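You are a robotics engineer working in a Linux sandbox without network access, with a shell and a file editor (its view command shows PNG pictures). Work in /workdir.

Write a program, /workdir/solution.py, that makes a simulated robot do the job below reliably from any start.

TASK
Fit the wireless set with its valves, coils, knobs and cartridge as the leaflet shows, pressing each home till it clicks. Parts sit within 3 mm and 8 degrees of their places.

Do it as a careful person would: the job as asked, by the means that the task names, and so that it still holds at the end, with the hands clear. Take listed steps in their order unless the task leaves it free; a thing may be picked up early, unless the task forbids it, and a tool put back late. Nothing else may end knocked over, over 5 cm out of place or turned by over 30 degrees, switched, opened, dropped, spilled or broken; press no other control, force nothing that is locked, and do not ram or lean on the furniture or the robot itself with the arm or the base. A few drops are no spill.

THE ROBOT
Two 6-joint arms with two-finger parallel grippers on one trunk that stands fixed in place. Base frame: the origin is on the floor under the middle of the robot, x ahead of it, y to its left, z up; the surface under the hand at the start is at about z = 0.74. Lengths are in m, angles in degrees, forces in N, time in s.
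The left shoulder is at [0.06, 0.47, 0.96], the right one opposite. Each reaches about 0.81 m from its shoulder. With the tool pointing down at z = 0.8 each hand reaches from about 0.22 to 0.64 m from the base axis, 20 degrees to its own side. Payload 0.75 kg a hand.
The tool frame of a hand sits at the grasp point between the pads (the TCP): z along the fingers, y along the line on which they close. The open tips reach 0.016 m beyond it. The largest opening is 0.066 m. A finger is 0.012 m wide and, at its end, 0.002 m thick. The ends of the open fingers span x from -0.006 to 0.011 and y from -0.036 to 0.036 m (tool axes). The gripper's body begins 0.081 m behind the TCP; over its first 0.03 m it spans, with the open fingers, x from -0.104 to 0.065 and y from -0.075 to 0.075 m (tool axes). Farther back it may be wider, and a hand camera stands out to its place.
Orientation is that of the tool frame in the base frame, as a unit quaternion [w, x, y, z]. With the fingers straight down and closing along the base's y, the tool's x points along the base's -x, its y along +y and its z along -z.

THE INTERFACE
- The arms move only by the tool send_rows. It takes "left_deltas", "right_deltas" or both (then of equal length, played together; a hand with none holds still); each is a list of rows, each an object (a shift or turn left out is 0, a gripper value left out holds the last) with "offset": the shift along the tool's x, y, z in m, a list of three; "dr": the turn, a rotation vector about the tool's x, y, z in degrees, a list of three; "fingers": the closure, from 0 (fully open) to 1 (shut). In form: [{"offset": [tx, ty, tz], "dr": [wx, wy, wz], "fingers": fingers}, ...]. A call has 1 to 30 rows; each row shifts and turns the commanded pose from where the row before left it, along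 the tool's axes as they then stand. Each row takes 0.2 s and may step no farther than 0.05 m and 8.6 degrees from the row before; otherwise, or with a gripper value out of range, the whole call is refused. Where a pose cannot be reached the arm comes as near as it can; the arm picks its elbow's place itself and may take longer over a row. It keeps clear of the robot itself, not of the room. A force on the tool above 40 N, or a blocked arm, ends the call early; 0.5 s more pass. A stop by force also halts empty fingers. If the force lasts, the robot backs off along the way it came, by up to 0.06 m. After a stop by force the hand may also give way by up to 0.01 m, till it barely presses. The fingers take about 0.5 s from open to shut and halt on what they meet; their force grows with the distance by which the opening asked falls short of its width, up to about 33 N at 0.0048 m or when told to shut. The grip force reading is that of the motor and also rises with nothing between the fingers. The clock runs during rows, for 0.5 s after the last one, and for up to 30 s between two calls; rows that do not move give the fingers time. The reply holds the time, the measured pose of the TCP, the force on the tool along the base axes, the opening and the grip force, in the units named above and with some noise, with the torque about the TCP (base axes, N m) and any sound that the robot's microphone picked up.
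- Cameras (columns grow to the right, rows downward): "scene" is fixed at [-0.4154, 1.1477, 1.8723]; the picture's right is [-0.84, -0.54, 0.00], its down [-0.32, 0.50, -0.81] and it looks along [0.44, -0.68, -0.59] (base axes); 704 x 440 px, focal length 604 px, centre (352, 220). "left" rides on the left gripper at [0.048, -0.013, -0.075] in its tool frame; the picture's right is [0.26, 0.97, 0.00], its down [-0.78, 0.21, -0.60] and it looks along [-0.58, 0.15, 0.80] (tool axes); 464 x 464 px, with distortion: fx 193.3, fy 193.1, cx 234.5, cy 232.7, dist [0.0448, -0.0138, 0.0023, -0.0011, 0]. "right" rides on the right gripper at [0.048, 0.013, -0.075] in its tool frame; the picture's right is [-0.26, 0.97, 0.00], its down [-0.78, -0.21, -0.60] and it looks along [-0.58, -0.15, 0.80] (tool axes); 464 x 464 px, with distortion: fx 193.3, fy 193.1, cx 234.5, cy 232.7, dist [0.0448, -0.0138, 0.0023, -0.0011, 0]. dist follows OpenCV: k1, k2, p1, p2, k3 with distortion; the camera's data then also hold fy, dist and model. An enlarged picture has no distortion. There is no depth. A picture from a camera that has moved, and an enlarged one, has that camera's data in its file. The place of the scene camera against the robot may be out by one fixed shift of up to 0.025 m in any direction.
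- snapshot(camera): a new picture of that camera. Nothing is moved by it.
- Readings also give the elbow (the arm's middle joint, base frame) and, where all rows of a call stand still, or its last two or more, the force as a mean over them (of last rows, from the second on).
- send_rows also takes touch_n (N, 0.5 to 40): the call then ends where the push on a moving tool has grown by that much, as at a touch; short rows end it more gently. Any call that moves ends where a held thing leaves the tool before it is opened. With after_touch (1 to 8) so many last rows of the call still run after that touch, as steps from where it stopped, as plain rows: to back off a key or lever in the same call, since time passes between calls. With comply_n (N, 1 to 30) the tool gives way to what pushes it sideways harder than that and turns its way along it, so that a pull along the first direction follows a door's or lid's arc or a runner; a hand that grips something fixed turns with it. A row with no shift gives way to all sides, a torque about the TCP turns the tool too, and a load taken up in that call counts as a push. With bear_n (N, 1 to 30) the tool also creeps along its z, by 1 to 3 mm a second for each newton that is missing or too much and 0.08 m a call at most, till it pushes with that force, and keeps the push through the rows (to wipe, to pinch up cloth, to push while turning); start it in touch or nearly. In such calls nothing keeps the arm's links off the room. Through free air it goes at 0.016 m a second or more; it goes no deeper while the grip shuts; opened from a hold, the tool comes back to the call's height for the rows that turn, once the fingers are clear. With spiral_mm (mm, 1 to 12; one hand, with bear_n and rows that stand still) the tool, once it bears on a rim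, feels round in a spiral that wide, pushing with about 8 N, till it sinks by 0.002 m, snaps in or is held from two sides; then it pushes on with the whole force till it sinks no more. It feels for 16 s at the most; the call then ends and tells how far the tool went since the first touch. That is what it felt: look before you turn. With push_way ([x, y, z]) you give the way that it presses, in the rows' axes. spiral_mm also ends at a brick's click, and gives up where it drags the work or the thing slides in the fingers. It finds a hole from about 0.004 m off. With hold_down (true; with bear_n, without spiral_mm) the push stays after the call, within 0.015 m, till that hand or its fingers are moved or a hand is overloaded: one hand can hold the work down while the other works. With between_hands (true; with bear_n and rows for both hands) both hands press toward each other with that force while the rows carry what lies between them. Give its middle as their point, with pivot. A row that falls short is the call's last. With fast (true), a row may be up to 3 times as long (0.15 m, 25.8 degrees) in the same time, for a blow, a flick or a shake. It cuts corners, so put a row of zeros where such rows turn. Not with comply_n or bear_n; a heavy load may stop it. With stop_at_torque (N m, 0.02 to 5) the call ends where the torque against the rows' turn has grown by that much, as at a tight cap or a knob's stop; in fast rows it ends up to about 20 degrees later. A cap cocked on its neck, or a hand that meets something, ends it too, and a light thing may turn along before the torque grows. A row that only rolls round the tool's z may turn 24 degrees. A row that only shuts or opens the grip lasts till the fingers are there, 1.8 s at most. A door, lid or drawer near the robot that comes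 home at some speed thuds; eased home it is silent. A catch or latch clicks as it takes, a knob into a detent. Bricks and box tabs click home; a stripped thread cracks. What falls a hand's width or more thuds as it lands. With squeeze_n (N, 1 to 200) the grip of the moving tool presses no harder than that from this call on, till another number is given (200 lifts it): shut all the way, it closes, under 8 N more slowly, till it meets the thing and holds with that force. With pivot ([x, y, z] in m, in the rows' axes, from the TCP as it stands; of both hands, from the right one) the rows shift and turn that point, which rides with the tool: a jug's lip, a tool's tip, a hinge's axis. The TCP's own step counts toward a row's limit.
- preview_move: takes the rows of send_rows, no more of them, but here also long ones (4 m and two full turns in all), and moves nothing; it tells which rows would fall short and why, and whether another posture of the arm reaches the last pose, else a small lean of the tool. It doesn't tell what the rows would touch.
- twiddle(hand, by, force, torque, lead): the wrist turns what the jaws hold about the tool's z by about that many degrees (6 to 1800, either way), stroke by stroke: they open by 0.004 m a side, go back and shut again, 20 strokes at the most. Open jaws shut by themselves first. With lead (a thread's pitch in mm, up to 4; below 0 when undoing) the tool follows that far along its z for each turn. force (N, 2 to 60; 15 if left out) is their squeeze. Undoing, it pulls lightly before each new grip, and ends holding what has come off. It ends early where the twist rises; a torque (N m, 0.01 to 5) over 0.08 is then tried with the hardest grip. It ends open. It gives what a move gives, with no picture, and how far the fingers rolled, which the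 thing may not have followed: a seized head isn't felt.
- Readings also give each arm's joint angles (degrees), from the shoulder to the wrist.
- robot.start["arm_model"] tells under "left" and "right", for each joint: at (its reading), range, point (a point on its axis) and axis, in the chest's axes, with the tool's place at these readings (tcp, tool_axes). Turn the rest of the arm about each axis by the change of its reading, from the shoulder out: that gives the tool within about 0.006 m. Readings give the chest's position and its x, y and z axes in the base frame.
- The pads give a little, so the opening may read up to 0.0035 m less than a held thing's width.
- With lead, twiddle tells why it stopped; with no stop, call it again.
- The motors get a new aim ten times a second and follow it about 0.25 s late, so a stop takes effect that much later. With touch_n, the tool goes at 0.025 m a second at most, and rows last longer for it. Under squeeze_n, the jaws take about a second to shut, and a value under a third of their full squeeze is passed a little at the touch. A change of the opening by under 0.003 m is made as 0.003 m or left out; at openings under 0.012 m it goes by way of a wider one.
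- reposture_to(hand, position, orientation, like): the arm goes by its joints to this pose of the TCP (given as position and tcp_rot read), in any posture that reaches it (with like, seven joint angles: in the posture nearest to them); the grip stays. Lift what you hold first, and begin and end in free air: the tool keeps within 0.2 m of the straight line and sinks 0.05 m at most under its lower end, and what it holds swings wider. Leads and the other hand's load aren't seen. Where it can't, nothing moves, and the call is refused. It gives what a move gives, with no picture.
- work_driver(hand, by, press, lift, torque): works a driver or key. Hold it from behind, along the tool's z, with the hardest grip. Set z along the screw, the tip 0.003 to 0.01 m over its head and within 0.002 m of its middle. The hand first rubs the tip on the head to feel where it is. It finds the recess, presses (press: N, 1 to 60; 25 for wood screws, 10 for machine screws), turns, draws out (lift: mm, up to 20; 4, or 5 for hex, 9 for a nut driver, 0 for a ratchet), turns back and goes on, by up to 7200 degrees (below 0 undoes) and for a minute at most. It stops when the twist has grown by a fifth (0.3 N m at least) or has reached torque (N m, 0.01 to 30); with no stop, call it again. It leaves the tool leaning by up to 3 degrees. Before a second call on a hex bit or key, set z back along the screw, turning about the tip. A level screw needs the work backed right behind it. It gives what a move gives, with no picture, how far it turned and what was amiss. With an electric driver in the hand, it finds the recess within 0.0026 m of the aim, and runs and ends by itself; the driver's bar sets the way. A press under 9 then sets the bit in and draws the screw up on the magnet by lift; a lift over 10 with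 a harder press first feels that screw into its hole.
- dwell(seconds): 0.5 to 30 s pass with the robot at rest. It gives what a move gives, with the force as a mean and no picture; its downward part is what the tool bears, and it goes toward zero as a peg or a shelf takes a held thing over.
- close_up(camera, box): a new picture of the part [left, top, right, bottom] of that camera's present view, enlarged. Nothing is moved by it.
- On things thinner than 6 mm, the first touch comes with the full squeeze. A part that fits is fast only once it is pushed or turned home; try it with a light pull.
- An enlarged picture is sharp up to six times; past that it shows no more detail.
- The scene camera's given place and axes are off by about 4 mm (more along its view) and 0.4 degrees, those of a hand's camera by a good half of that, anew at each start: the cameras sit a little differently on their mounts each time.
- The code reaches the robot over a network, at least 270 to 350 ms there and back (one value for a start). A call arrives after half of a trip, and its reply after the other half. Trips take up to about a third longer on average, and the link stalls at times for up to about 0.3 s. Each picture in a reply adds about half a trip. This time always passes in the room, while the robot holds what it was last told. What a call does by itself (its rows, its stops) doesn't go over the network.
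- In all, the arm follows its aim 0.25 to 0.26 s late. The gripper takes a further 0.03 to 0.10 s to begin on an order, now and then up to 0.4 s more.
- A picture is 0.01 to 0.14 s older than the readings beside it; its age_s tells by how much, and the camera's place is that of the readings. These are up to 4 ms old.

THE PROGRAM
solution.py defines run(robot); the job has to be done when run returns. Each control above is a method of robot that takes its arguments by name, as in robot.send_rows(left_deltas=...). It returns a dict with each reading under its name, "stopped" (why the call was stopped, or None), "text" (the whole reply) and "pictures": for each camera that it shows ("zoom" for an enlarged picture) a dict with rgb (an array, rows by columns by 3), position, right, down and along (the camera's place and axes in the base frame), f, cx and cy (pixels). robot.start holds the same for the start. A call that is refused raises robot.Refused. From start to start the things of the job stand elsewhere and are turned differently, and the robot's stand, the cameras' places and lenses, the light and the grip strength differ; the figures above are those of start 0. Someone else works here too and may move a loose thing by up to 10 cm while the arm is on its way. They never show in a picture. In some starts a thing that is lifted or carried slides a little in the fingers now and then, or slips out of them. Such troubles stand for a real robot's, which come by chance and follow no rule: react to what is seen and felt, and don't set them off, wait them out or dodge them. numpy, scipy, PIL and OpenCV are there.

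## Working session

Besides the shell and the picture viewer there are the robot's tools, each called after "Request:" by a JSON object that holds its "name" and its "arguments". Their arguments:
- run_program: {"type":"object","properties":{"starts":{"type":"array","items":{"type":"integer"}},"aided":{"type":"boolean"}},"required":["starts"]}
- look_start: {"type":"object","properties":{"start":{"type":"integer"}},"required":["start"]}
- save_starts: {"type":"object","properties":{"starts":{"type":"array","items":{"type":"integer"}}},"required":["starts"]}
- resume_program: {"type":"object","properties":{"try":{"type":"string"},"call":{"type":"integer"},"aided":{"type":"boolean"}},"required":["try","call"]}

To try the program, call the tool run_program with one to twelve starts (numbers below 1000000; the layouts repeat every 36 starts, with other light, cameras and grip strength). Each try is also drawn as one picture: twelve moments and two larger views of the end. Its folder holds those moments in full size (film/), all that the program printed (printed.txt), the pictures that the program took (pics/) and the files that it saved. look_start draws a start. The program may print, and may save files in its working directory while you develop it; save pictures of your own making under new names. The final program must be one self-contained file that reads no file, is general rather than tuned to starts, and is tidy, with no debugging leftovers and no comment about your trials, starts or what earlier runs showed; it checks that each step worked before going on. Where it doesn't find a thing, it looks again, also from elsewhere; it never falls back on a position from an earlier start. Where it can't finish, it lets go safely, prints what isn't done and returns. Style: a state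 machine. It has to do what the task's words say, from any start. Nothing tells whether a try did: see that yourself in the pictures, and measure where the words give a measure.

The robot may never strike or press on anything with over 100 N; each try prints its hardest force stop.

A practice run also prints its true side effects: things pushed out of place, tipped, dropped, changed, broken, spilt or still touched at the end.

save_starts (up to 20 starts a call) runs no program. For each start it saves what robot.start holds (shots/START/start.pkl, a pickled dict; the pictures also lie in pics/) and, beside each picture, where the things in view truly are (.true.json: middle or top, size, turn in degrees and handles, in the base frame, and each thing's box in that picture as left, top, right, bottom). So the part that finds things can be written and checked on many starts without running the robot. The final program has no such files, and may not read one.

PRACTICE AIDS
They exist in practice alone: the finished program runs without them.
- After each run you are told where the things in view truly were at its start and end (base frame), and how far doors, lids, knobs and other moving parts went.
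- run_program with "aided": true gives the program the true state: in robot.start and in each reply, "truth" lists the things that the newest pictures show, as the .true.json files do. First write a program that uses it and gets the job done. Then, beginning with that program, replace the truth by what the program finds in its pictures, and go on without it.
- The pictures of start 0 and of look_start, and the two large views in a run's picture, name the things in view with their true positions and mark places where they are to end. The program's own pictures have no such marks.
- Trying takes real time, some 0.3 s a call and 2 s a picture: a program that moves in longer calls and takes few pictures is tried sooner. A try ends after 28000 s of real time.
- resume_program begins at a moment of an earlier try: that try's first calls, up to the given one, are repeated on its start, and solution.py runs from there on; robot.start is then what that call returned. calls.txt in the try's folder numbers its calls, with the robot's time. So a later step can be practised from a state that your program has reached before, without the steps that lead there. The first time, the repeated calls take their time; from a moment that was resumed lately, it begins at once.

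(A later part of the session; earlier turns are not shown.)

```bash
cd /workdir && cat src/a_geom.py src/b_shapes.py
```

```text
import re

import cv2
import numpy as np
from scipy import ndimage
from scipy.optimize import least_squares
from scipy.spatial import ConvexHull
from scipy.spatial.transform import Rotation

MM = 0.001
DEG = np.pi / 180
TABLE_Z = 0.74
UP = np.array([0.0, 0.0, 1.0])


# ---------------------------------------------------------------- poses

def rot(axis, angle):
    """Turn(s) about the x, y or z axis (0, 1, 2)."""
    angle = np.asarray(angle, float)
    i, j = (axis + 1) % 3, (axis + 2) % 3
    R = np.zeros(angle.shape + (3, 3))
    R[..., axis, axis] = 1
    R[..., i, i] = R[..., j, j] = np.cos(angle)
    R[..., j, i] = np.sin(angle)
    R[..., i, j] = -np.sin(angle)
    return R


def pose(R=np.eye(3), p=(0, 0, 0)):
    R, p = np.asarray(R, float), np.asarray(p, float)
    T = np.zeros(np.broadcast_shapes(R.shape[:-2], p.shape[:-1]) + (4, 4))
    T[..., :3, :3], T[..., :3, 3], T[..., 3, 3] = R, p, 1
    return T


def shift(x=0.0, y=0.0, z=0.0):
    return pose(p=(x, y, z))


def moved(T, by):
    """The pose shifted along the axes it is given in."""
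    return pose(T[..., :3, :3], T[..., :3, 3] + by)


def inverse(T):
    R = np.swapaxes(T[..., :3, :3], -1, -2)
    return pose(R, -(R @ T[..., :3, 3:])[..., 0])


def apply(T, points):
    return np.asarray(points, float) @ np.swapaxes(T[..., :3, :3], -1, -2) + (
        T[..., None, :3, 3] if np.ndim(points) > 1 else T[..., :3, 3])


def from_step(step):
    """Pose from six numbers: a shift and a rotation vector."""
    return pose(Rotation.from_rotvec(step[..., 3:]).as_matrix(), step[..., :3])


def to_step(T):
    return np.concatenate([T[..., :3, 3], Rotation.from_matrix(T[..., :3, :3]).as_rotvec()], -1)


def between(A, B, parts):
    """Poses on the straight way from A to B, at the given fractions."""
    return A @ from_step(np.outer(parts, to_step(inverse(A) @ B)))


def norm(v):
    return np.linalg.norm(v, axis=-1)


def unit(v):
    return v / np.maximum(norm(v), 1e-12)[..., None]


def heading(v):
    return np.arctan2(v[..., 1], v[..., 0])


def likeness_of_turns(A, B):
    """The cosine of the angle between the turns of two poses."""
    return (np.sum(A[..., :3, :3] * B[..., :3, :3], (-1, -2)) - 1) / 2


def wrap(angle, period=2 * np.pi):
    return (angle + period / 2) % period - period / 2


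# ---------------------------------------------------------------- kinematics

UPPER_ARM = np.array([0.05955, 0.0, 0.3])
FOREARM, HAND = 0.3, 0.1997
LINK_TO_TOOL = np.array([[0.0, 0, 1], [0, 1, 0], [-1, 0, 0]])
Q_LOW = np.array([-150, -95, 24, -168, 12, -168]) * DEG
Q_HIGH = np.array([150, 67, 170, 168, 118, 168]) * DEG


def links(shoulder, q):
    """Tool pose, elbow, wrist and the six joint axes for joint angles q."""
    R, axes = np.eye(3), []
    for n, (axis, zero) in enumerate(zip((2, 1, 1, 0, 1, 0), (0, 0, -np.pi / 2, 0, 0, 0))):
        R = R @ rot(axis, q[..., n] + zero)
        axes.append(R[..., axis])
        if n == 1:
            elbow = shoulder + R @ UPPER_ARM
    wrist = elbow + FOREARM * axes[3]
    return pose(R @ LINK_TO_TOOL, wrist + HAND * axes[5]), elbow, wrist, np.stack(axes, -2)


def forward(shoulder, q):
    return links(shoulder, q)[0]


def solve(shoulder, T):
    """Joint angles (elbow up, wrist bent forward) for tool poses; NaN where out of reach."""
    w = T[..., :3, 3] - HAND * T[..., :3, 2] - shoulder
    upper, kink = norm(UPPER_ARM), np.arctan2(UPPER_ARM[0], UPPER_ARM[2])
    with np.errstate(invalid="ignore"):
        bend = np.arccos((norm(w) ** 2 - upper ** 2 - FOREARM ** 2) / (2 * upper * FOREARM))
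    q0, q2 = heading(w), bend + kink
    q1 = (np.arctan2(norm(w[..., :2]), w[..., 2]) - kink
          - np.arctan2(FOREARM * np.sin(bend), upper + FOREARM * np.cos(bend)))
    M = np.swapaxes(rot(2, q0) @ rot(1, q1 + q2 - np.pi / 2), -1, -2) @ T[..., :3, :3] @ LINK_TO_TOOL.T
    return np.stack([q0, q1, q2, np.arctan2(M[..., 1, 0], -M[..., 2, 0]),
                     np.arccos(np.clip(M[..., 0, 0], -1, 1)), np.arctan2(M[..., 0, 1], M[..., 0, 2])], -1)


def joint_margin(q):
    """Angle to the nearest joint limit; negative beyond a limit or out of reach."""
    return np.nan_to_num(np.minimum(q - Q_LOW, Q_HIGH - q).min(-1), nan=-1.0)


# ---------------------------------------------------------------- shapes and their outlines

def tone(rgb):
    """Colours on a log scale, where light and colour cast only add a constant."""
    return np.log(np.asarray(rgb, np.float32) + 12)


WOOD, PINE, PANEL = tone((170, 122, 72)), tone((225, 185, 115)), tone((78, 76, 70))
IVORY, HOLE, BLACK = tone((220, 214, 192)), tone((30, 27, 22)), tone((50, 48, 45))
RED, GREEN, YELLOW = tone((180, 55, 55)), tone((66, 120, 66)), tone((190, 140, 38))
BRASS, STEEL = tone((200, 158, 45)), tone((135, 130, 120))
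BROWN, GLASS = tone((92, 52, 38)), tone((112, 102, 86))


def hue(tones):
    """Red against green, green against blue, and brightness."""
    return tones @ np.array([[1, -1, 0], [0, 1, -1], [1 / 3] * 3], np.float32).T


CLASSES = {"wood": (WOOD, 0.07, 0.12, 0.3), "pine": (PINE, 0.05, 0.1, 0.2), "red": (RED, 0.25, 0.15, 0.5),
           "green": (GREEN, 0.2, 0.2, 0.5), "yellow": (YELLOW, 0.12, 0.25, 0.5), "brown": (BROWN, 0.15, 0.12, 0.35),
           "grey": (PANEL, 0.09, 0.12, 0.45), "white": (IVORY, 0.09, 0.12, 0.3)}


def box(x, y, z):
    return np.array([(a, b, c) for a in x for b in y for c in z], float)


def lathe(profile, at=(0, 0), sides=24, axis=2):
    """Points of a turned solid; the profile lists (radius, height)."""
    a = (np.arange(sides) + 0.5) * 2 * np.pi / sides
    points = np.concatenate([np.stack([at[0] + r * np.cos(a), at[1] + r * np.sin(a), 0 * a + h], 1)
                             for r, h in profile])
    return np.roll(points, axis + 1, 1)


def decal(outline, z):
    return np.array([(x, y, z + dz) for x, y in outline for dz in (0.0, 0.03)])


def dot(at, radius, z):
    return lathe([(radius, z), (radius, z + 0.03)], at, 16)


class Shape:
    """A rigid thing made of convex solids, each given as (points in mm, colour, weight of its outline)."""

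    def __init__(self, solids):
        planes, rows = [], []
        for index, (points, _, weight) in enumerate(solids):
            points = np.asarray(points, float) * MM
            hull = ConvexHull(points)
            planes.append(np.unique(hull.equations.round(7), axis=0))
            pitch = np.clip(norm(np.ptp(points, axis=0)) / 30, 0.6 * MM, 4 * MM)
            for face, corners in enumerate(hull.simplices if weight else []):
                for k, other in enumerate(hull.neighbors[face]):
                    n1, n2 = hull.equations[face, :3], hull.equations[other, :3]
                    a, b = points[np.delete(corners, k)]
                    length = norm(b - a)
                    if other > face and n1 @ n2 < 0.9999 and length > 0.1 * MM:
                        count = int(np.ceil(length / pitch))
                        rows += [np.r_[a + (b - a) * (i + 0.5) / count, (b - a) / count, n1, n2, index, weight]
                                 for i in range(count)]
        self.planes = np.concatenate(planes).astype(np.float32)
        self.first_plane = np.cumsum([0] + [len(p) for p in planes[:-1]])
        self.colours = np.array([colour for _, colour, _ in solids])
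        self.corners = np.concatenate([points for points, _, _ in solids]) * MM
        self.middle = (self.corners.min(0) + self.corners.max(0)) / 2
        self.radius = norm(self.corners - self.middle).max()
        rows = np.array(rows).reshape(-1, 14)
        self.points, self.spans, self.face_a, self.face_b = np.split(rows[:, :12], 4, 1)
        self.owner, self.weights = rows[:, 12].astype(int), rows[:, 13]

    def outline(self, eye):
        """Which edge samples lie on the silhouette of their solid."""
        sight = eye - self.points
        return np.flatnonzero(np.sum(sight * self.face_a, 1) * np.sum(sight * self.face_b, 1) < 0)

    def first_hit(self, eye, targets):
        """For rays from eye: the fraction of the way to each target where they meet a solid, and its colour."""
        outside = (self.planes[:, :3] @ eye + self.planes[:, 3]).astype(np.float32)
        slope = (targets - eye).astype(np.float32) @ self.planes[:, :3].T
        slope[np.abs(slope) < 1e-9] = 1e-9
        t = -outside / slope
        enter = np.maximum.reduceat(np.where(slope < 0, t, 0), self.first_plane, 1)
        leave = np.minimum.reduceat(np.where(slope > 0, t, np.inf), self.first_plane, 1)
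        enter[enter >= leave] = np.inf
        return enter.min(1), self.colours[enter.argmin(1)]


class View:
    """A picture without distortion and the pose T of its camera (x right, y down, z ahead)."""

    def __init__(self, picture):
        self.rgb = np.asarray(picture["rgb"])
        self.f, self.centre = picture["f"], np.array([picture["cx"], picture["cy"]]) - 0.5
        axes = np.array([picture["right"], picture["down"], picture["along"]]).T
        self.T = pose(Rotation.from_matrix(axes).as_matrix(), picture["position"])
        self.size = np.array(self.rgb.shape[1::-1])
        self.layers = {}

    def tones(self, blur):
        if blur not in self.layers:
            self.layers[blur] = tone(cv2.GaussianBlur(self.rgb.astype(np.float32), (0, 0), blur))
        return self.layers[blur]

    def likeness(self, names):
        """For each pixel, how surely it has one of these colours; the table top sets the white balance."""
        if "classes" not in self.layers:
            hues = hue(self.tones(0.7))
            cast = hues[::4, ::4].reshape(-1, 3) - hue(WOOD)
            wooden = np.all(np.abs(cast) < (0.15, 0.2, 0.6), 1)
            hues = hues - (np.median(cast[wooden], 0) if wooden.mean() > 0.05 else 0)
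            odds = {name: np.exp(-0.5 * np.sum(((hues - hue(colour)) / np.float32(spread)) ** 2, -1))
                    for name, (colour, *spread) in CLASSES.items()}
            total = sum(odds.values()) + 0.003
            self.layers["classes"] = {name: layer / total for name, layer in odds.items()}
            light = np.ascontiguousarray(hues[..., 2], np.float32)
            self.layers["classes"]["marks"] = np.clip(cv2.morphologyEx(light, cv2.MORPH_TOPHAT, np.ones((5, 5))) * 2.5 - 0.3, 0, 1)
        return sum(self.layers["classes"][name] for name in names.split())

    def render(self, shapes):
        """The colours that these shapes would have on a bare table, at every third pixel."""
        grid = np.stack(np.meshgrid(*(np.arange(1, n, 3) for n in self.size)), -1)
        eye, rays = self.T[:3, 3], unit(self.rays(grid.reshape(-1, 2)))
        depth, colours = np.full(len(rays), np.inf), np.tile(WOOD, (len(rays), 1))
        for shape, T in shapes:
            near = np.flatnonzero(norm(np.cross(apply(T, shape.middle) - eye, rays)) < shape.radius)
            if len(near):
                hit, colour = shape.first_hit(apply(inverse(T), eye), apply(inverse(T), eye + rays[near]))
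                front = hit < depth[near]
                depth[near[front]], colours[near[front]] = hit[front], colour[front]
        return colours.reshape(grid.shape[:2] + (3,))

    def spread(self, coarse, by):
        """A rendered mask at the picture's size, grown by that many of its cells."""
        return cv2.resize(ndimage.binary_dilation(coarse, iterations=by).astype(np.uint8), tuple(self.size)) > 0

    def covered(self, shapes):
        """The pixels that these shapes take up."""
        return self.spread(np.any(self.render(shapes) != WOOD, -1), 1)

    def read_off(self, layer, points):
        """The layer's values where these points are seen; NaN outside the picture."""
        seen = apply(inverse(self.T), points.reshape(-1, 3))
        pixels = np.rint(self.pixels(seen))
        inside = self.holds(pixels) & (seen[:, 2] > 0.02)
        column, row = (pixels * inside[:, None]).astype(int).T
        return np.where(inside, layer[row, column], np.nan).reshape(points.shape[:-1])

    def pixels(self, points):
        """Pixels of points in the camera's frame."""
        return self.centre + self.f * points[..., :2] / np.maximum(points[..., 2:], 1e-3)

    def project(self, points):
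        return self.pixels(apply(inverse(self.T), points))

    def rays(self, pixels):
        flat = (np.asarray(pixels, float) - self.centre) / self.f
        return np.concatenate([flat, np.ones(flat.shape[:-1] + (1,))], -1) @ self.T[:3, :3].T

    def holds(self, pixels, border=0):
        return np.all((pixels >= border) & (pixels <= self.size - 1 - border), -1)

    def sample(self, pixels, blur):
        grid = pixels.reshape(len(pixels), -1, 2).astype(np.float32)
        values = cv2.remap(self.tones(blur), grid, None, cv2.INTER_LINEAR, borderMode=cv2.BORDER_REPLICATE)
        return values.reshape(pixels.shape[:-1] + (3,))


class Edges:
    """The outline of a shape as a view should show it, with the contrast expected across each sample."""

    def __init__(self, view, shape, T, others=(), spacing=2.5):
        to_camera = inverse(view.T) @ T
        eye = inverse(to_camera)[:3, 3]
        keep = shape.outline(eye)
        seen = apply(to_camera, shape.points[keep])
        keep = keep[(seen[:, 2] > 0.02) & view.holds(view.pixels(seen), 3)]
        points, spans = shape.points[keep], shape.spans[keep]
        length = norm(view.pixels(apply(to_camera, points + spans / 2))
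                      - view.pixels(apply(to_camera, points - spans / 2)))
        spaced = np.diff(np.floor(np.cumsum(np.minimum(length / spacing, 1))), prepend=0) > 0
        keep, points, spans = keep[spaced], points[spaced], spans[spaced]
        out = unit(np.cross(points - eye, spans))
        out *= np.sign(np.sum(out * (shape.face_a[keep] + shape.face_b[keep]), 1))[:, None]
        beside = apply(T, points + out * (1.5 * norm(points - eye) / view.f)[:, None])
        depth, behind = np.full(len(keep), np.inf), np.tile(WOOD, (len(keep), 1))
        for other, where in [(shape, T), *others] if len(keep) else []:
            back = inverse(where)
            hit, colour = other.first_hit(apply(back, view.T[:3, 3]), apply(back, beside))
            behind[hit < depth], depth = colour[hit < depth], np.minimum(hit, depth)
        contrast = shape.colours[shape.owner[keep]] - behind
        light = contrast.mean(1, keepdims=True)
        probe = contrast - light + 0.12 * light
        strength = np.sum(probe * contrast, 1)
        good = (depth > 1 - 8 / view.f) & (strength > 0.03)
        self.view, self.points, self.owner = view, points[good], shape.owner[keep][good]
        self.probe = (probe / np.maximum(strength, 0.03)[:, None])[good].astype(np.float32)
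        self.weights = (shape.weights[keep] * np.clip(length[spaced] / spacing, 1, 3))[good]
        self.pixels_per_metre = view.f / np.median(norm(self.points - eye)) if good.any() else 0.0
        here = self.pixels(T)
        self.along = unit(view.pixels(apply(to_camera, self.points + 0.1 * spans[good])) - here)
        self.normals = self.along[:, ::-1] * (1, -1)
        outward = view.pixels(apply(to_camera, self.points + 1e-4 * out[good])) - here
        self.normals *= np.sign(np.sum(self.normals * outward, 1))[:, None]

    def thin_out(self, count):
        every = 1 + len(self.points) // count
        for name in ("points", "owner", "probe", "weights", "along", "normals"):
            setattr(self, name, getattr(self, name)[::every])

    def pixels(self, T):
        return self.view.pixels(apply(inverse(self.view.T) @ T, self.points))

    def agreement(self, pixels, blur):
        """How much of the expected contrast is there (0 to 1), for sets of pixels of the samples."""
        reach = 1.5 * blur * self.normals
        step = self.view.sample(pixels - reach, blur) - self.view.sample(pixels + reach, blur)
        return np.clip(np.sum(step * self.probe, -1) / 0.6, -0.3, 1)

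    def search(self, T, reach):
        """The best edge within reach (pixels) across each sample, and how sure it is."""
        blur = 0.7 if reach < 7 else 1.4
        offsets = blur * np.arange(-np.ceil(reach / blur) - 2, np.ceil(reach / blur) + 3)
        start = self.pixels(T)
        grid = start[:, None] + offsets[None, :, None] * self.normals[:, None]
        colours = sum(self.view.sample(grid + side * self.along[:, None], blur) for side in (-1.2, 0, 1.2)) / 3
        level = np.einsum("nkc,nc->nk", colours, self.probe)
        fall = (level[:, :-2] - level[:, 2:]) * 1.6
        peak = (fall[:, 1:-1] >= fall[:, :-2]) & (fall[:, 1:-1] >= fall[:, 2:])
        merit = np.minimum(fall[:, 1:-1], 1) * peak * np.exp(-0.5 * (offsets[2:-2] / (0.8 * reach)) ** 2)
        best, rows = merit.argmax(1) + 1, np.arange(len(start))
        sure = np.clip((fall[rows, best] - 0.12) / 0.3, 0, 1) * peak[rows, best - 1]
        near = np.exp(colours[rows[:, None], np.clip(best[:, None] + np.arange(-2, 5), 0, len(offsets) - 1)])
        drop = np.einsum("nkc,nc->nk", near[:, :-1] - near[:, 1:], self.probe / near.mean(1))
        drop = np.clip(drop - 0.35 * drop.max(1, keepdims=True), 1e-6, None)
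        offset = offsets[best + 1] + blur * drop @ np.arange(-2.5, 3) / drop.sum(1)
        return start + offset[:, None] * self.normals, sure


class Fit:
    """A shape's pose, fitted to its outline in views.

    spread is the doubt of the guess along and about the axes of frame, the shape's own by default.
    """

    def __init__(self, views, shape, guess, spread, others=(), reach=4 * MM, frame=None, start=None):
        frame = guess if frame is None else frame
        local, prior = inverse(frame) @ guess, np.diag(1 / np.asarray(spread, float) ** 2)
        self.T = guess if start is None else start
        self.count, self.support, self.edges, self.stiffness = 0, 0.0, [], prior
        state = to_step(inverse(frame) @ self.T @ inverse(local))
        for narrowing in (1, 0.6, 0.3, 0.15, 0):
            self.edges = [e for e in (Edges(v, shape, self.T, others) for v in views) if len(e.points) > 3]
            if not self.edges:
                return
            reaches = [max(2.5, narrowing * reach * e.pixels_per_metre) for e in self.edges]
            found = [e.search(self.T, r) for e, r in zip(self.edges, reaches)]
            sure, weights = np.concatenate([s for _, s in found]), np.concatenate([e.weights for e in self.edges])
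            scale = np.concatenate([np.full(len(e.points), r) for e, r in zip(self.edges, reaches)])
            for tight in (0.6, 0.35, 0.2, 0.2):
                trials = frame @ from_step(state + np.vstack([np.zeros(6), 1e-5 * np.eye(6)])) @ local
                misses = np.concatenate([np.sum((e.pixels(trials) - at) * e.normals, -1)
                                         for e, (at, _) in zip(self.edges, found)], 1)
                miss, slope = misses[0], (misses[1:] - misses[0]) / 1e-5
                width = np.maximum(0.7, tight * scale)
                trust = sure * weights / (1 + (miss / width) ** 2) ** 2 / (3 * width) ** 2
                self.stiffness = (slope * trust) @ slope.T + prior
                state = state - np.linalg.solve(self.stiffness, (slope * trust) @ miss + prior @ state)
            self.T = frame @ from_step(state) @ local
        self.met = (sure > 0.3) & (np.abs(miss) < 1.5)
        self.owner = np.concatenate([e.owner for e in self.edges])
        self.count, self.support = int(self.met.sum()), float(np.average(self.met, weights=weights))

    def support_of(self, solids):
        """The share of these solids' outline that was found, and how many samples of it were in view."""
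        chosen = np.isin(self.owner, solids) if self.edges else np.zeros(0, bool)
        return (float(self.met[chosen].mean()) if chosen.any() else 0.0), int(chosen.sum())


def seek(view, shape, guess, spread, others, frame):
    """The pose near the guess at which the outline agrees best, by a random search that narrows step by step."""
    random, local, best = np.random.default_rng(0), inverse(frame) @ guess, np.zeros((1, 6))
    edges, score = Edges(view, shape, guess, others, spacing=3), np.zeros(1)
    edges.thin_out(160)
    if len(edges.points) < 8:
        return guess, 0.0
    for scale, count in ((1, 2000), (0.5, 1000), (0.3, 700), (0.17, 500), (0.1, 500)):
        trials = best[random.integers(len(best), size=count)] + random.normal(size=(count, 6)) * spread * scale
        pixels = edges.pixels(frame @ from_step(trials) @ local)
        blur = float(np.clip(np.round(0.25 * scale * max(spread[:3]) * edges.pixels_per_metre), 1, 8))
        score = np.average(edges.agreement(pixels, blur), 1, edges.weights) - 0.004 * norm(trials / spread) ** 2
        best = trials[np.argsort(-score)[:int(25 * scale) + 2]]
    return frame @ from_step(best[0]) @ local, float(score.max())
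```

```bash
cd /workdir && cat src/c_models.py src/e_find.py
```

```text
# ---------------------------------------------------------------- what things look like (mm)

PANEL_Z, SOCKET_Z = 66, 78
COIL_SOCKETS = {"red coil": (-152, 45), "green coil": (-103, 45)}
VALVE_SOCKETS = [(-20, 50), (55, 50), (130, 50)]
SPINDLES = [(-105, -45), (105, -45)]
CLIPS = (0, -45)
COIL_PINS = [(0, -9), (0, 9)]
VALVE_PINS = [(x, y) for x in (-7, 7) for y in (-7, 7)]


def socket_solids(at, half, pins, colour):
    x, y = at
    body = box((x - half[0], x + half[0]), (y - half[1], y + half[1]), (PANEL_Z, SOCKET_Z))
    return [(body, colour, 1)] + [(dot((x + a, y + b), 2.3, SOCKET_Z), HOLE, 1) for a, b in pins]


def set_shape():
    solids = [(box((-190, 190), (-105, 105), (0, 8)), BROWN, 0), (box((-184, 184), (-99, 99), (8, 64)), BROWN, 0),
              (box((-177.7, 177.7), (-92.7, 92.7), (PANEL_Z - 0.1, PANEL_Z)), PANEL, 0.3)]
    solids += socket_solids(COIL_SOCKETS["red coil"], (11, 19), COIL_PINS, RED)
    solids += socket_solids(COIL_SOCKETS["green coil"], (11, 19), COIL_PINS, GREEN)
    for at in VALVE_SOCKETS:
        solids += socket_solids(at, (18, 18), VALVE_PINS, IVORY)
    for x, y in SPINDLES:
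        solids += [(decal([(x - 4.2, -6.9), (x + 4.2, -6.9), (x, -14.3)], PANEL_Z), IVORY, 1),
                   (lathe([(8.85, PANEL_Z), (8.85, 68.5)], (x, y)), BRASS, 0.5),
                   (lathe([(2.95, 68.5), (2.95, 81), (1.6, 84)], (x, y), 12), BRASS, 0.5)]
    clip = [box((14.6, 22.7), (-9.8, 9.8), (PANEL_Z, 69.6)), box((24.6, 26.4), (-5.6, 5.6), (PANEL_Z, 76.8)),
            box((15.8, 21.4), (6.45, 9.35), (69.6, 76.1)), box((15.8, 21.4), (-9.35, -6.45), (69.6, 76.1))]
    return Shape(solids + [(points * (side, 1, 1) + (*CLIPS, 0), BRASS, 0.5) for points in clip for side in (-1, 1)])


def pin_solids(pins, length):
    return [(lathe([(0.5, -length), (1.8, 3 - length), (1.8, 0)], at, 10), BRASS, 1) for at in pins]


def valve_shape():
    return Shape(pin_solids(VALVE_PINS, 12) + [
        (lathe([(15, 0), (15, 21.5)], sides=32), BROWN, 1),
        (lathe([(12.5, 21.5), (18.8, 48), (19.3, 55), (14.7, 71.5)]), GLASS, 0.3),
        (lathe([(14.5, 71.5), (11.5, 81), (5, 87.5)]), STEEL, 0.1)])


def coil_shape(colour):
    ring = np.stack(np.split(lathe([(r, x) for r in (12.8, 27) for x in (-7.85, 7.85)], (0, 41.3), 24, 0), 4), 1)
    return Shape(pin_solids(COIL_PINS, 12) + [(box((-8.1, 8.1), (-16.3, 16.3), (0, 16.7)), BLACK, 1)]
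                 + [(np.vstack([ring[k - 1], ring[k]]), colour, 1) for k in range(24)])


def knob_shape():
    ticks = [decal([(r, w) for r in (22.5 if k % 3 else 21.4, 26.6) for w in (-0.45, 0.45)], 4.25) @ rot(2, k * 10 * DEG).T
             for k in range(36)]
    return Shape([(lathe([(28, 0), (28, 4.25)], sides=36), BLACK, 1), (lathe([(15.3, 4.25), (15.3, 23)]), BLACK, 1)]
                 + [(tick, IVORY, 0.4) for tick in ticks])


def cartridge_shape():
    return Shape([(lathe([(5.37, -14.45), (5.37, 14.45)], axis=0), YELLOW, 1)]
                 + [(lathe([(5.87, 14.45 * side), (5.87, 22.8 * side)], axis=0), STEEL, 0.6) for side in (-1, 1)])


def block_shape(length, breadth, height):
    return Shape([(box((-length / 2, length / 2), (-breadth / 2, breadth / 2), (0, height)), PINE, 1)])


def gripper_shape(width):
    """Everything of the hand that may hide things from its camera."""
    half = width / 2 / MM
    sections = [(17, (-6.5, 6.5), 0, 2.5), (-25, (-19, 16), 3.6, 15), (-54, (-30, 28), 6.2, 27), (-80, (-22, 22), 9, 29)]
    fingers = [np.concatenate([box(x, (side * (half + inner), side * (half + outer)), (z,))
                               for z, x, inner, outer in sections]) for side in (-1, 1)]
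    return Shape([(points, BLACK, 0) for points in fingers + [box((-36, 24), (-77, 77), (-140, -79))]])


# ---------------------------------------------------------------- kinds of things

DOWN = np.diag([-1.0, 1.0, -1.0])


def slab(x, y, z):
    """A box as an obstacle: its pose, half sizes and corner radius."""
    low, high = np.array([x, y, z], float).T * MM
    return pose(p=(low + high) / 2), (high - low) / 2, 0.0


def drum(radius, span, at=(0, 0), axis=2):
    """A cylinder as an obstacle."""
    T = pose(np.roll(np.eye(3), axis + 1, 0), np.roll([*at, np.mean(span)], axis + 1) * MM)
    return T, np.array([0, 0, np.ptp(span) / 2]) * MM, radius * MM


def turns(axis, degrees):
    return rot(axis, np.asarray(degrees, float) * DEG)


def combined(*factors):
    """All products of one turn from each factor."""
    product = np.eye(3)[None]
    for factor in factors:
        product = (product[:, None] @ np.reshape(factor, (1, -1, 3, 3))).reshape(-1, 3, 3)
    return product


def tilted(degrees, headings):
    """Turns by these angles from upright, towards that many sides."""
    return combined(turns(2, np.arange(headings) * 360 / headings), turns(1, degrees))


def rim(half_x, half_y, z):
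    """Points along the sides of a rectangle."""
    t = np.linspace(-0.9, 0.9, 5)
    return np.vstack([box(t * half_x, (-half_y, half_y), (z,)), box((-half_x, half_x), t * half_y, (z,))])


class Kind:
    """What one kind of thing looks like and how much room it takes.

    probes are groups of points with the colours that they should show, the most telling group first;
    lying are the turns in which it usually lies, apart from its heading.
    """

    def __init__(self, name, shape, bulk, probes, headings, count=1, lying=np.eye(3), pitch=8 * MM):
        self.name, self.shape, self.bulk, self.count, self.pitch = name, shape, bulk, count, pitch
        self.probes = [(names, np.asarray(points, float) * MM) for names, points in probes]
        self.lying, self.headings = np.reshape(lying, (-1, 3, 3)), turns(2, headings)
        self.envelope = Shape([(shape.corners / MM, BLACK, 0)])
        self.middle, self.size = shape.middle, 2 * shape.radius
        self.spins = np.eye(4)[None]

    def resting(self, R, floor=TABLE_Z):
        """Poses with these turns that touch the floor, with the middle over the origin."""
        lowest = (self.shape.corners @ R[..., 2, :, None])[..., 0].min(-1)
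        return pose(R, np.concatenate([-(R @ self.middle)[..., :2], (floor - lowest)[..., None]], -1))


class Part(Kind):
    """A kind that goes into the set.

    seats are its places (mm), entered straight down over the length travel; symmetry are the turns that leave it
    the same; spins are turns that only its small features tell apart; odd are the turns in which it may come to lie
    after a fall, and tell is the point that then gives it away, its height, and the colour there; grips list (turn of the tool, held point,
    its depth along the fingers, the width there, cost at the seat); balls cover it while it is carried; handles
    are balls by whose tops the fingertips can draw it along the table.
    """

    def __init__(self, *basics, seats, travel, symmetry, spins, odd, tell, grips, balls, handles, tip=0, push_width=0,
                 catch=1.5, mouth=0, axis=2, **options):
        super().__init__(*basics, pitch=4 * MM, **options)
        self.seats, self.travel, self.catch, self.axis = pose(p=np.array(seats) * MM), travel * MM, catch * MM, axis
        self.tip, self.top, self.push_width = tip * MM * UP, self.shape.corners[:, 2].max() * UP, push_width * MM
        self.symmetry, self.spins, self.odd, self.balls = pose(symmetry), spins, pose(odd), np.array(balls, float) * MM
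        self.tell, self.tell_height, self.tell_colour = np.array(tell[0]) * MM, tell[1] * MM, tell[2]
        self.handles, self.mouth = np.array(handles) * MM, mouth * MM
        R, point, depth, width, cost = (np.array(column, float) for column in zip(*grips))
        self.grips = self.symmetry[:, None] @ pose(R, (point - R[..., 2] * depth[:, None]) * MM)
        self.widths, self.costs = width * MM, cost


def leaning(lean, R=np.eye(3)):
    return R @ rot(1, -lean * DEG) @ DOWN


def carrying(R=np.eye(3)):
    """Turns of the tool over a part that lies on its side, with the camera at either end."""
    return [leaning(lean, R) @ rot(2, half_turn) for lean in range(45, 136, 15) for half_turn in (0, np.pi)]


def block_kind(name, length, breadth, height):
    x, y = length / 2, breadth / 2
    return Kind(name, block_shape(length, breadth, height), [slab((-x, x), (-y, y), (0, height))],
                [("pine", rim(x - 6, y - 6, height)), ("wood", rim(x + 12, y + 12, height / 2))], range(0, 180, 6),
                pitch=np.clip(breadth / 9, 4, 8) * MM)


def coil_kind(name, colour):
    return Part(name, coil_shape(colour), [drum(26.8, (-9, 9), (0, 41.5), 0), slab((-8, 8), (-16, 16), (-8, 16))],
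                [(name.split()[0], lathe([(20, 0)], (0, 41.5), 12, 0)), ("grey", box((-3,), (-10, 0, 10), (4, 10))),
                 ("wood pine", lathe([(37, 0)], (0, 41.5), 10, 0)[:5])],
                range(0, 360, 12), lying=turns(1, 91), seats=[(*COIL_SOCKETS[name], SOCKET_Z)], travel=11.3, tip=-11.3,
                symmetry=turns(2, (0, 180)), spins=shift(z=0.0415) @ pose(turns(0, range(0, 360, 4))) @ shift(z=-0.0415),
                odd=np.vstack([tilted([0], 1), tilted([30], 8), tilted([60, 90], 12)]) @ turns(1, 90),
                tell=((0, 0, 41.5), 12, name.split()[0]),
                grips=[(leaning(lean, turns(0, swing)), (-2, 0, 41.5), 10, 52, ((lean - 45) / 30) ** 2 + abs(swing) / 60)
                       for lean in (10, 25, 40, 50, 60, 70) for swing in range(-36, 37, 18)]
                + [(R, (-2, 0, 41.5), 10, 52, np.inf) for swing in range(-36, 37, 12) for R in carrying(turns(0, swing))]
                + [(R, turns(0, swing) @ (-2, 19, 0) + (0, 0, 41.5), 11, 16, np.inf)
                   for swing in range(-30, 211, 15) for R in carrying(turns(0, swing))]
                + [(R, (-1, 0, 8), 10, 32, np.inf) for R in carrying()],
                handles=[(*point, 8) for point in lathe([(20, 0)], (0, 41.5), 8, 0)],
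                balls=[(0, y, z, 12) for y, z in ((-8, 0), (8, 0), (-14, 30), (14, 30), (-14, 52), (14, 52))])


RADIO = Kind("set", set_shape(),
             [slab((-190, 190), (-105, 105), (0, 8)), slab((-184, 184), (-99, 99), (0, PANEL_Z)),
              slab((-163, -92), (26, 64), (0, SOCKET_Z))]
             + [slab((x - 18, x + 18), (y - 18, y + 18), (0, SOCKET_Z)) for x, y in VALVE_SOCKETS]
             + [drum(3, (0, 84), at) for at in SPINDLES] + [slab(x, (-55, -35), (0, 77)) for x in ((-26, -15), (15, 26))],
             [("red", box((-157, -147), (33, 45, 57), (SOCKET_Z,))), ("green", box((-108, -98), (33, 45, 57), (SOCKET_Z,))),
              ("white", box((-30, -10, 45, 65, 120, 140), (38, 62), (SOCKET_Z,))),
              ("grey", box((-160, -65, 17, 92, 163), (-70, 5, 80), (PANEL_Z,)))], range(0, 360, 3), pitch=6 * MM)

LEAFLET = Kind("leaflet", Shape([(box((0, 190), (-210, 210), (0,)).tolist() + [(141, -210, 265), (141, 210, 265)], IVORY, 1)]),
               [(pose(rot(1, 28 * DEG), np.array([141, 0, 95]) * MM), np.array([80, 212, 150]) * MM, 0.0)],
               [("white grey", box((8, 16), np.linspace(-195, 195, 9), (20,))),
                ("wood pine", box((-14,), np.linspace(-195, 195, 9), (0,))),
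                ("wood pine", box((0, 15), (-228, 228), (0,)))], range(-18, 19, 2))

BLOCKS = [block_kind("coil block", 150, 80, 25), block_kind("valve block", 210, 70, 25),
          block_kind("cartridge rest", 50, 30, 12)]

CARTRIDGE = Part("cartridge", cartridge_shape(), [drum(6, (-23, 23), axis=0)],
                 [("yellow", box((-10, -5, 0, 5, 10), (-1.5, 1.5), (0,))), ("grey white", box((-18, 18), (-1, 1), (1,))),
                  ("wood pine", box((-18, 0, 18), (-14, 14), (0,)))],
                 range(0, 180, 10), seats=[(*CLIPS, 76)], travel=6.3, push_width=4, catch=1.1, axis=0,
                 symmetry=combined(turns(2, (0, 180)), turns(0, range(0, 360, 15))), spins=np.eye(4)[None],
                 odd=np.vstack([tilted([0, 25], 20), tilted([90], 1)]), tell=((0, 0, 0), 8, "yellow"),
                 grips=[(leaning(lean), (0, 0, 0), 12.5, 11, abs(lean + 15) / 40) for lean in (-25, -15, 0, 15, 25)]
                 + [(leaning(lean), (0, 0, 0), 14, 11, np.inf) for lean in (-35, 40)],
                 balls=[(x, 0, 0, 6) for x in (-18, 0, 18)], handles=[(0, 0, 0, 5.5)])

KNOB = Part("knob", knob_shape(), [drum(28, (0, 4)), drum(15.5, (0, 23))],
            [("grey white", np.vstack([lathe([(r, 4)], sides=r // 2) for r in (10, 20)])),
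             ("wood pine", lathe([(37, 2)], sides=14))],
            [0], count=2, seats=[(*at, 69) for at in SPINDLES], travel=14,
            symmetry=turns(2, range(0, 360, 15)), spins=pose(turns(2, range(-14, 15, 2))),
            odd=np.vstack([tilted([0, 180], 1), tilted([20], 6), tilted([45, 124], 12)]), tell=((0, 0, 8), 10, "grey"),
            grips=[(leaning(lean), (0, 0, 14), 9, 30.5, ((lean - 10) / 35) ** 2) for lean in range(-20, 51, 10)]
            + [(leaning(lean), (0, 0, 17), 11, 30.5, np.inf) for lean in range(-45, 56, 10)],
            balls=[(*point[:2], 4, 7) for point in lathe([(22, 0)], sides=8)],
            handles=[(*point, 11.5) for point in lathe([(6, 11.5)], sides=4)])

VALVE = Part("valve", valve_shape(), [drum(10, (-12, 0)), drum(15, (0, 84)), drum(19, (42, 64))],
             [("brown", box((0,), (-7, 0, 7), (5, 10, 16))), ("grey white", box((0,), (-6, 6), (32, 43, 54, 65, 76))),
              ("wood pine", box((8,), (-31, 31), (5, 30, 55, 80)))],
             range(0, 360, 10), count=3, lying=combined(turns(1, 86), turns(2, (0, 30, 60))), seats=[(*at, SOCKET_Z) for at in VALVE_SOCKETS],
             travel=11.3, tip=-11.3, push_width=8, catch=1.8, mouth=2.1, symmetry=turns(2, range(0, 360, 90)), spins=pose(turns(2, range(-45, 45, 6))),
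             odd=np.vstack([tilted([0], 1), tilted([62, 86, 110], 24)]), tell=((0, 0, 11), 17, "brown"),
             grips=[(leaning(lean, turns(2, spin)), (0, 0, 53), 6, 38, ((lean - 50) / 22) ** 2)
                    for lean in (40, 50, 60, 70) for spin in range(0, 90, 10)]
             + [(R, (0, 0, z), 8, width, np.inf) for z, width in ((53, 38), (12, 30), (32, 31))
                for spin in range(0, 90, 15) for R in carrying(turns(2, spin))],
             balls=[(0, 0, -3, 11), (0, 0, 12, 16), (0, 0, 50, 19), (0, 0, 73, 15)], handles=[(0, 0, 53, 19)])

STEPS = [[CARTRIDGE], [KNOB], [coil_kind("red coil", RED), coil_kind("green coil", GREEN)], [VALVE]]
PARTS = [kind for step in STEPS for kind in step]
KINDS = [RADIO, LEAFLET] + BLOCKS + PARTS


# ---------------------------------------------------------------- finding things in pictures

def colour_score(view, kind, poses, hidden):
    """How well the kind's probes show their colours at these poses, and the share of each group that is in sight."""
    score, sight = 1.0, []
    for names, points in kind.probes:
        values = view.read_off(np.where(hidden, np.nan, view.likeness(names)), apply(poses, points))
        seen = np.isfinite(values).mean(-1)
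        score = score * (np.nan_to_num(values).mean(-1) + 0.5 * (1 - seen))
        sight.append(seen)
    return score ** (1 / len(kind.probes)), np.array(sight)


def candidates(view, kind, hidden, area):
    """Poses within the area (x0, x1, y0, y1) at which the colours suggest such a thing on the table, best first."""
    names, points = kind.probes[0]
    rests = kind.resting(kind.headings @ kind.lying[0])
    keys = apply(rests, points.mean(0))
    grid = np.stack(np.meshgrid(np.arange(*area[:2], kind.pitch), np.arange(*area[2:], kind.pitch), [0]), -1)[:, :, 0]
    key_colour = np.nan_to_num(view.read_off(view.likeness(names) * ~hidden, grid + keys[:, 2].mean() * UP))
    seeds = grid[ndimage.uniform_filter(key_colour, int(25 * MM / kind.pitch) | 1) > 0.18]
    seeds = seeds[::1 + len(seeds) * len(rests) // 150000]
    poses = moved(rests, seeds[:, None] - keys * (1, 1, 0)).reshape(-1, 4, 4)
    score, sight = colour_score(view, kind, poses, hidden)
    good = np.flatnonzero((score > 0.6) & (sight.min(0) > 0.3))
    poses, found = poses[good[np.argsort(-score[good])]], []
    while len(poses) and len(found) <= kind.count:
        found.append(poses[0])
        poses = poses[norm(apply(poses, kind.middle) - apply(poses[0], kind.middle)) > 0.35 * kind.size]
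    return found


def odd_spots(view, kind, known, hidden):
    """Rays along which the part's telling colour shows although nothing known has it there, best first."""
    expected, tell = view.render(known), kind.tell_colour
    colour, *spread = CLASSES[tell]
    alike = norm((hue(expected) - hue(colour)) / spread) < 2.2
    layer = view.likeness(tell) * ~view.spread(alike & np.any(expected != WOOD, -1), 2)
    if kind is KNOB:
        layer = np.maximum(layer, 3 * view.likeness("marks") * ~view.spread(np.any(expected != PANEL, -1), 2))
    width = {KNOB: 16, VALVE: 5, CARTRIDGE: 3}.get(kind, 12)
    layer = cv2.GaussianBlur((layer * ~hidden).astype(np.float32), (0, 0), width)
    rows, columns = np.nonzero((layer == ndimage.maximum_filter(layer, 25)) & (layer > 0.15))
    return unit(view.rays(np.c_[columns, rows][np.argsort(-layer[rows, columns])]))


def match_any_way(view, kind, point, others):
    """The best fit of a part whose telling point is about here, however it lies."""
    shifts = box(*[np.linspace(-9, 9, 11) * kind.size / 70] * 2, (0,)) @ view.T[:3, :3].T
    blur, rough = float(np.clip(np.round(1 * MM * view.f / norm(point - view.T[:3, 3])), 1, 8)), []
    for turned in kind.odd:
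        T = moved(turned, point - apply(turned, kind.tell))
        edges = Edges(view, kind.shape, T, others, spacing=5)
        edges.thin_out(120)
        if len(edges.points) > 12:
            scores = np.average(edges.agreement(edges.pixels(moved(T, shifts)), blur), 1, edges.weights)
            rough.append((scores.max(), moved(T, shifts[scores.argmax()])))
    fits = [match([view], kind, T, (5, 5, 10, 12, 12, 10), others, pose(p=apply(T, kind.tell)))
            for _, T in sorted(rough, key=lambda pair: -pair[0])[:5]]
    best = max(fits, key=merit, default=None)
    return best and max(best, match([view], kind, best.T, (4, 4, 6, 8, 8, 6), others, pose(p=apply(best.T, kind.tell))), key=merit)


def level_frame(kind, T):
    """Upright axes at the thing's middle, with x along its own z axis if that lies flat."""
    along = T[:3, 2] if abs(T[2, 2]) < 0.8 else T[:3, 0]
    return pose(rot(2, heading(along)), apply(T, kind.middle))


def merit(fit):
    return fit.support * min(fit.count / 60, 1)


def match(views, kind, guess, spread, others, frame=None, spun=True):
    """A kind's pose in views taken from one place; spread is the doubt of the guess along and about frame."""
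    frame, spread = level_frame(kind, guess) if frame is None else frame, np.array(spread) * np.repeat([MM, DEG], 3)
    start = seek(views[0], kind.shape, guess, spread, others, frame)[0]
    fit = Fit(views, kind.shape, guess, spread, others, 0.3 * spread[:3].max(), frame, start)
    if spun and len(kind.spins) > 1:
        spins = kind.spins
        outlines = [Edges(views[-1], kind.shape, fit.T @ spin, others) for spin in spins]
        spin = spins[np.argmax([np.sum(e.agreement(e.pixels(fit.T @ spin), 1.4) - 0.3) if len(e.points) > 3 else 0
                                for e, spin in zip(outlines, spins)])]
        guess, fit.T = guess @ spin, fit.T @ spin
    return Fit(views, kind.shape, guess, spread, others, 0.15 * spread[:3].max(), frame, fit.T)


def match_seated(views, kind, place, others):
    """The pose of a part that stands upright in its seat, at whatever height."""
    heights = np.arange(-1 * MM, kind.travel + 1 * MM, 0.4 * MM)
    poses = place @ moved((kind.spins if kind is KNOB else np.eye(4)[None])[:, None], heights[:, None] * UP).reshape(-1, 4, 4)
    edges = Edges(views[-1], kind.shape, moved(place, 2 * MM * UP), others)
    best = np.average(edges.agreement(edges.pixels(poses), 1.4), 1, edges.weights).argmax() if len(edges.points) > 3 else 0
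    return Fit(views, kind.shape, poses[best], np.repeat([0.5 * MM, 3 * MM, 2 * DEG], (2, 1, 3)), others, 1.2 * MM)
```

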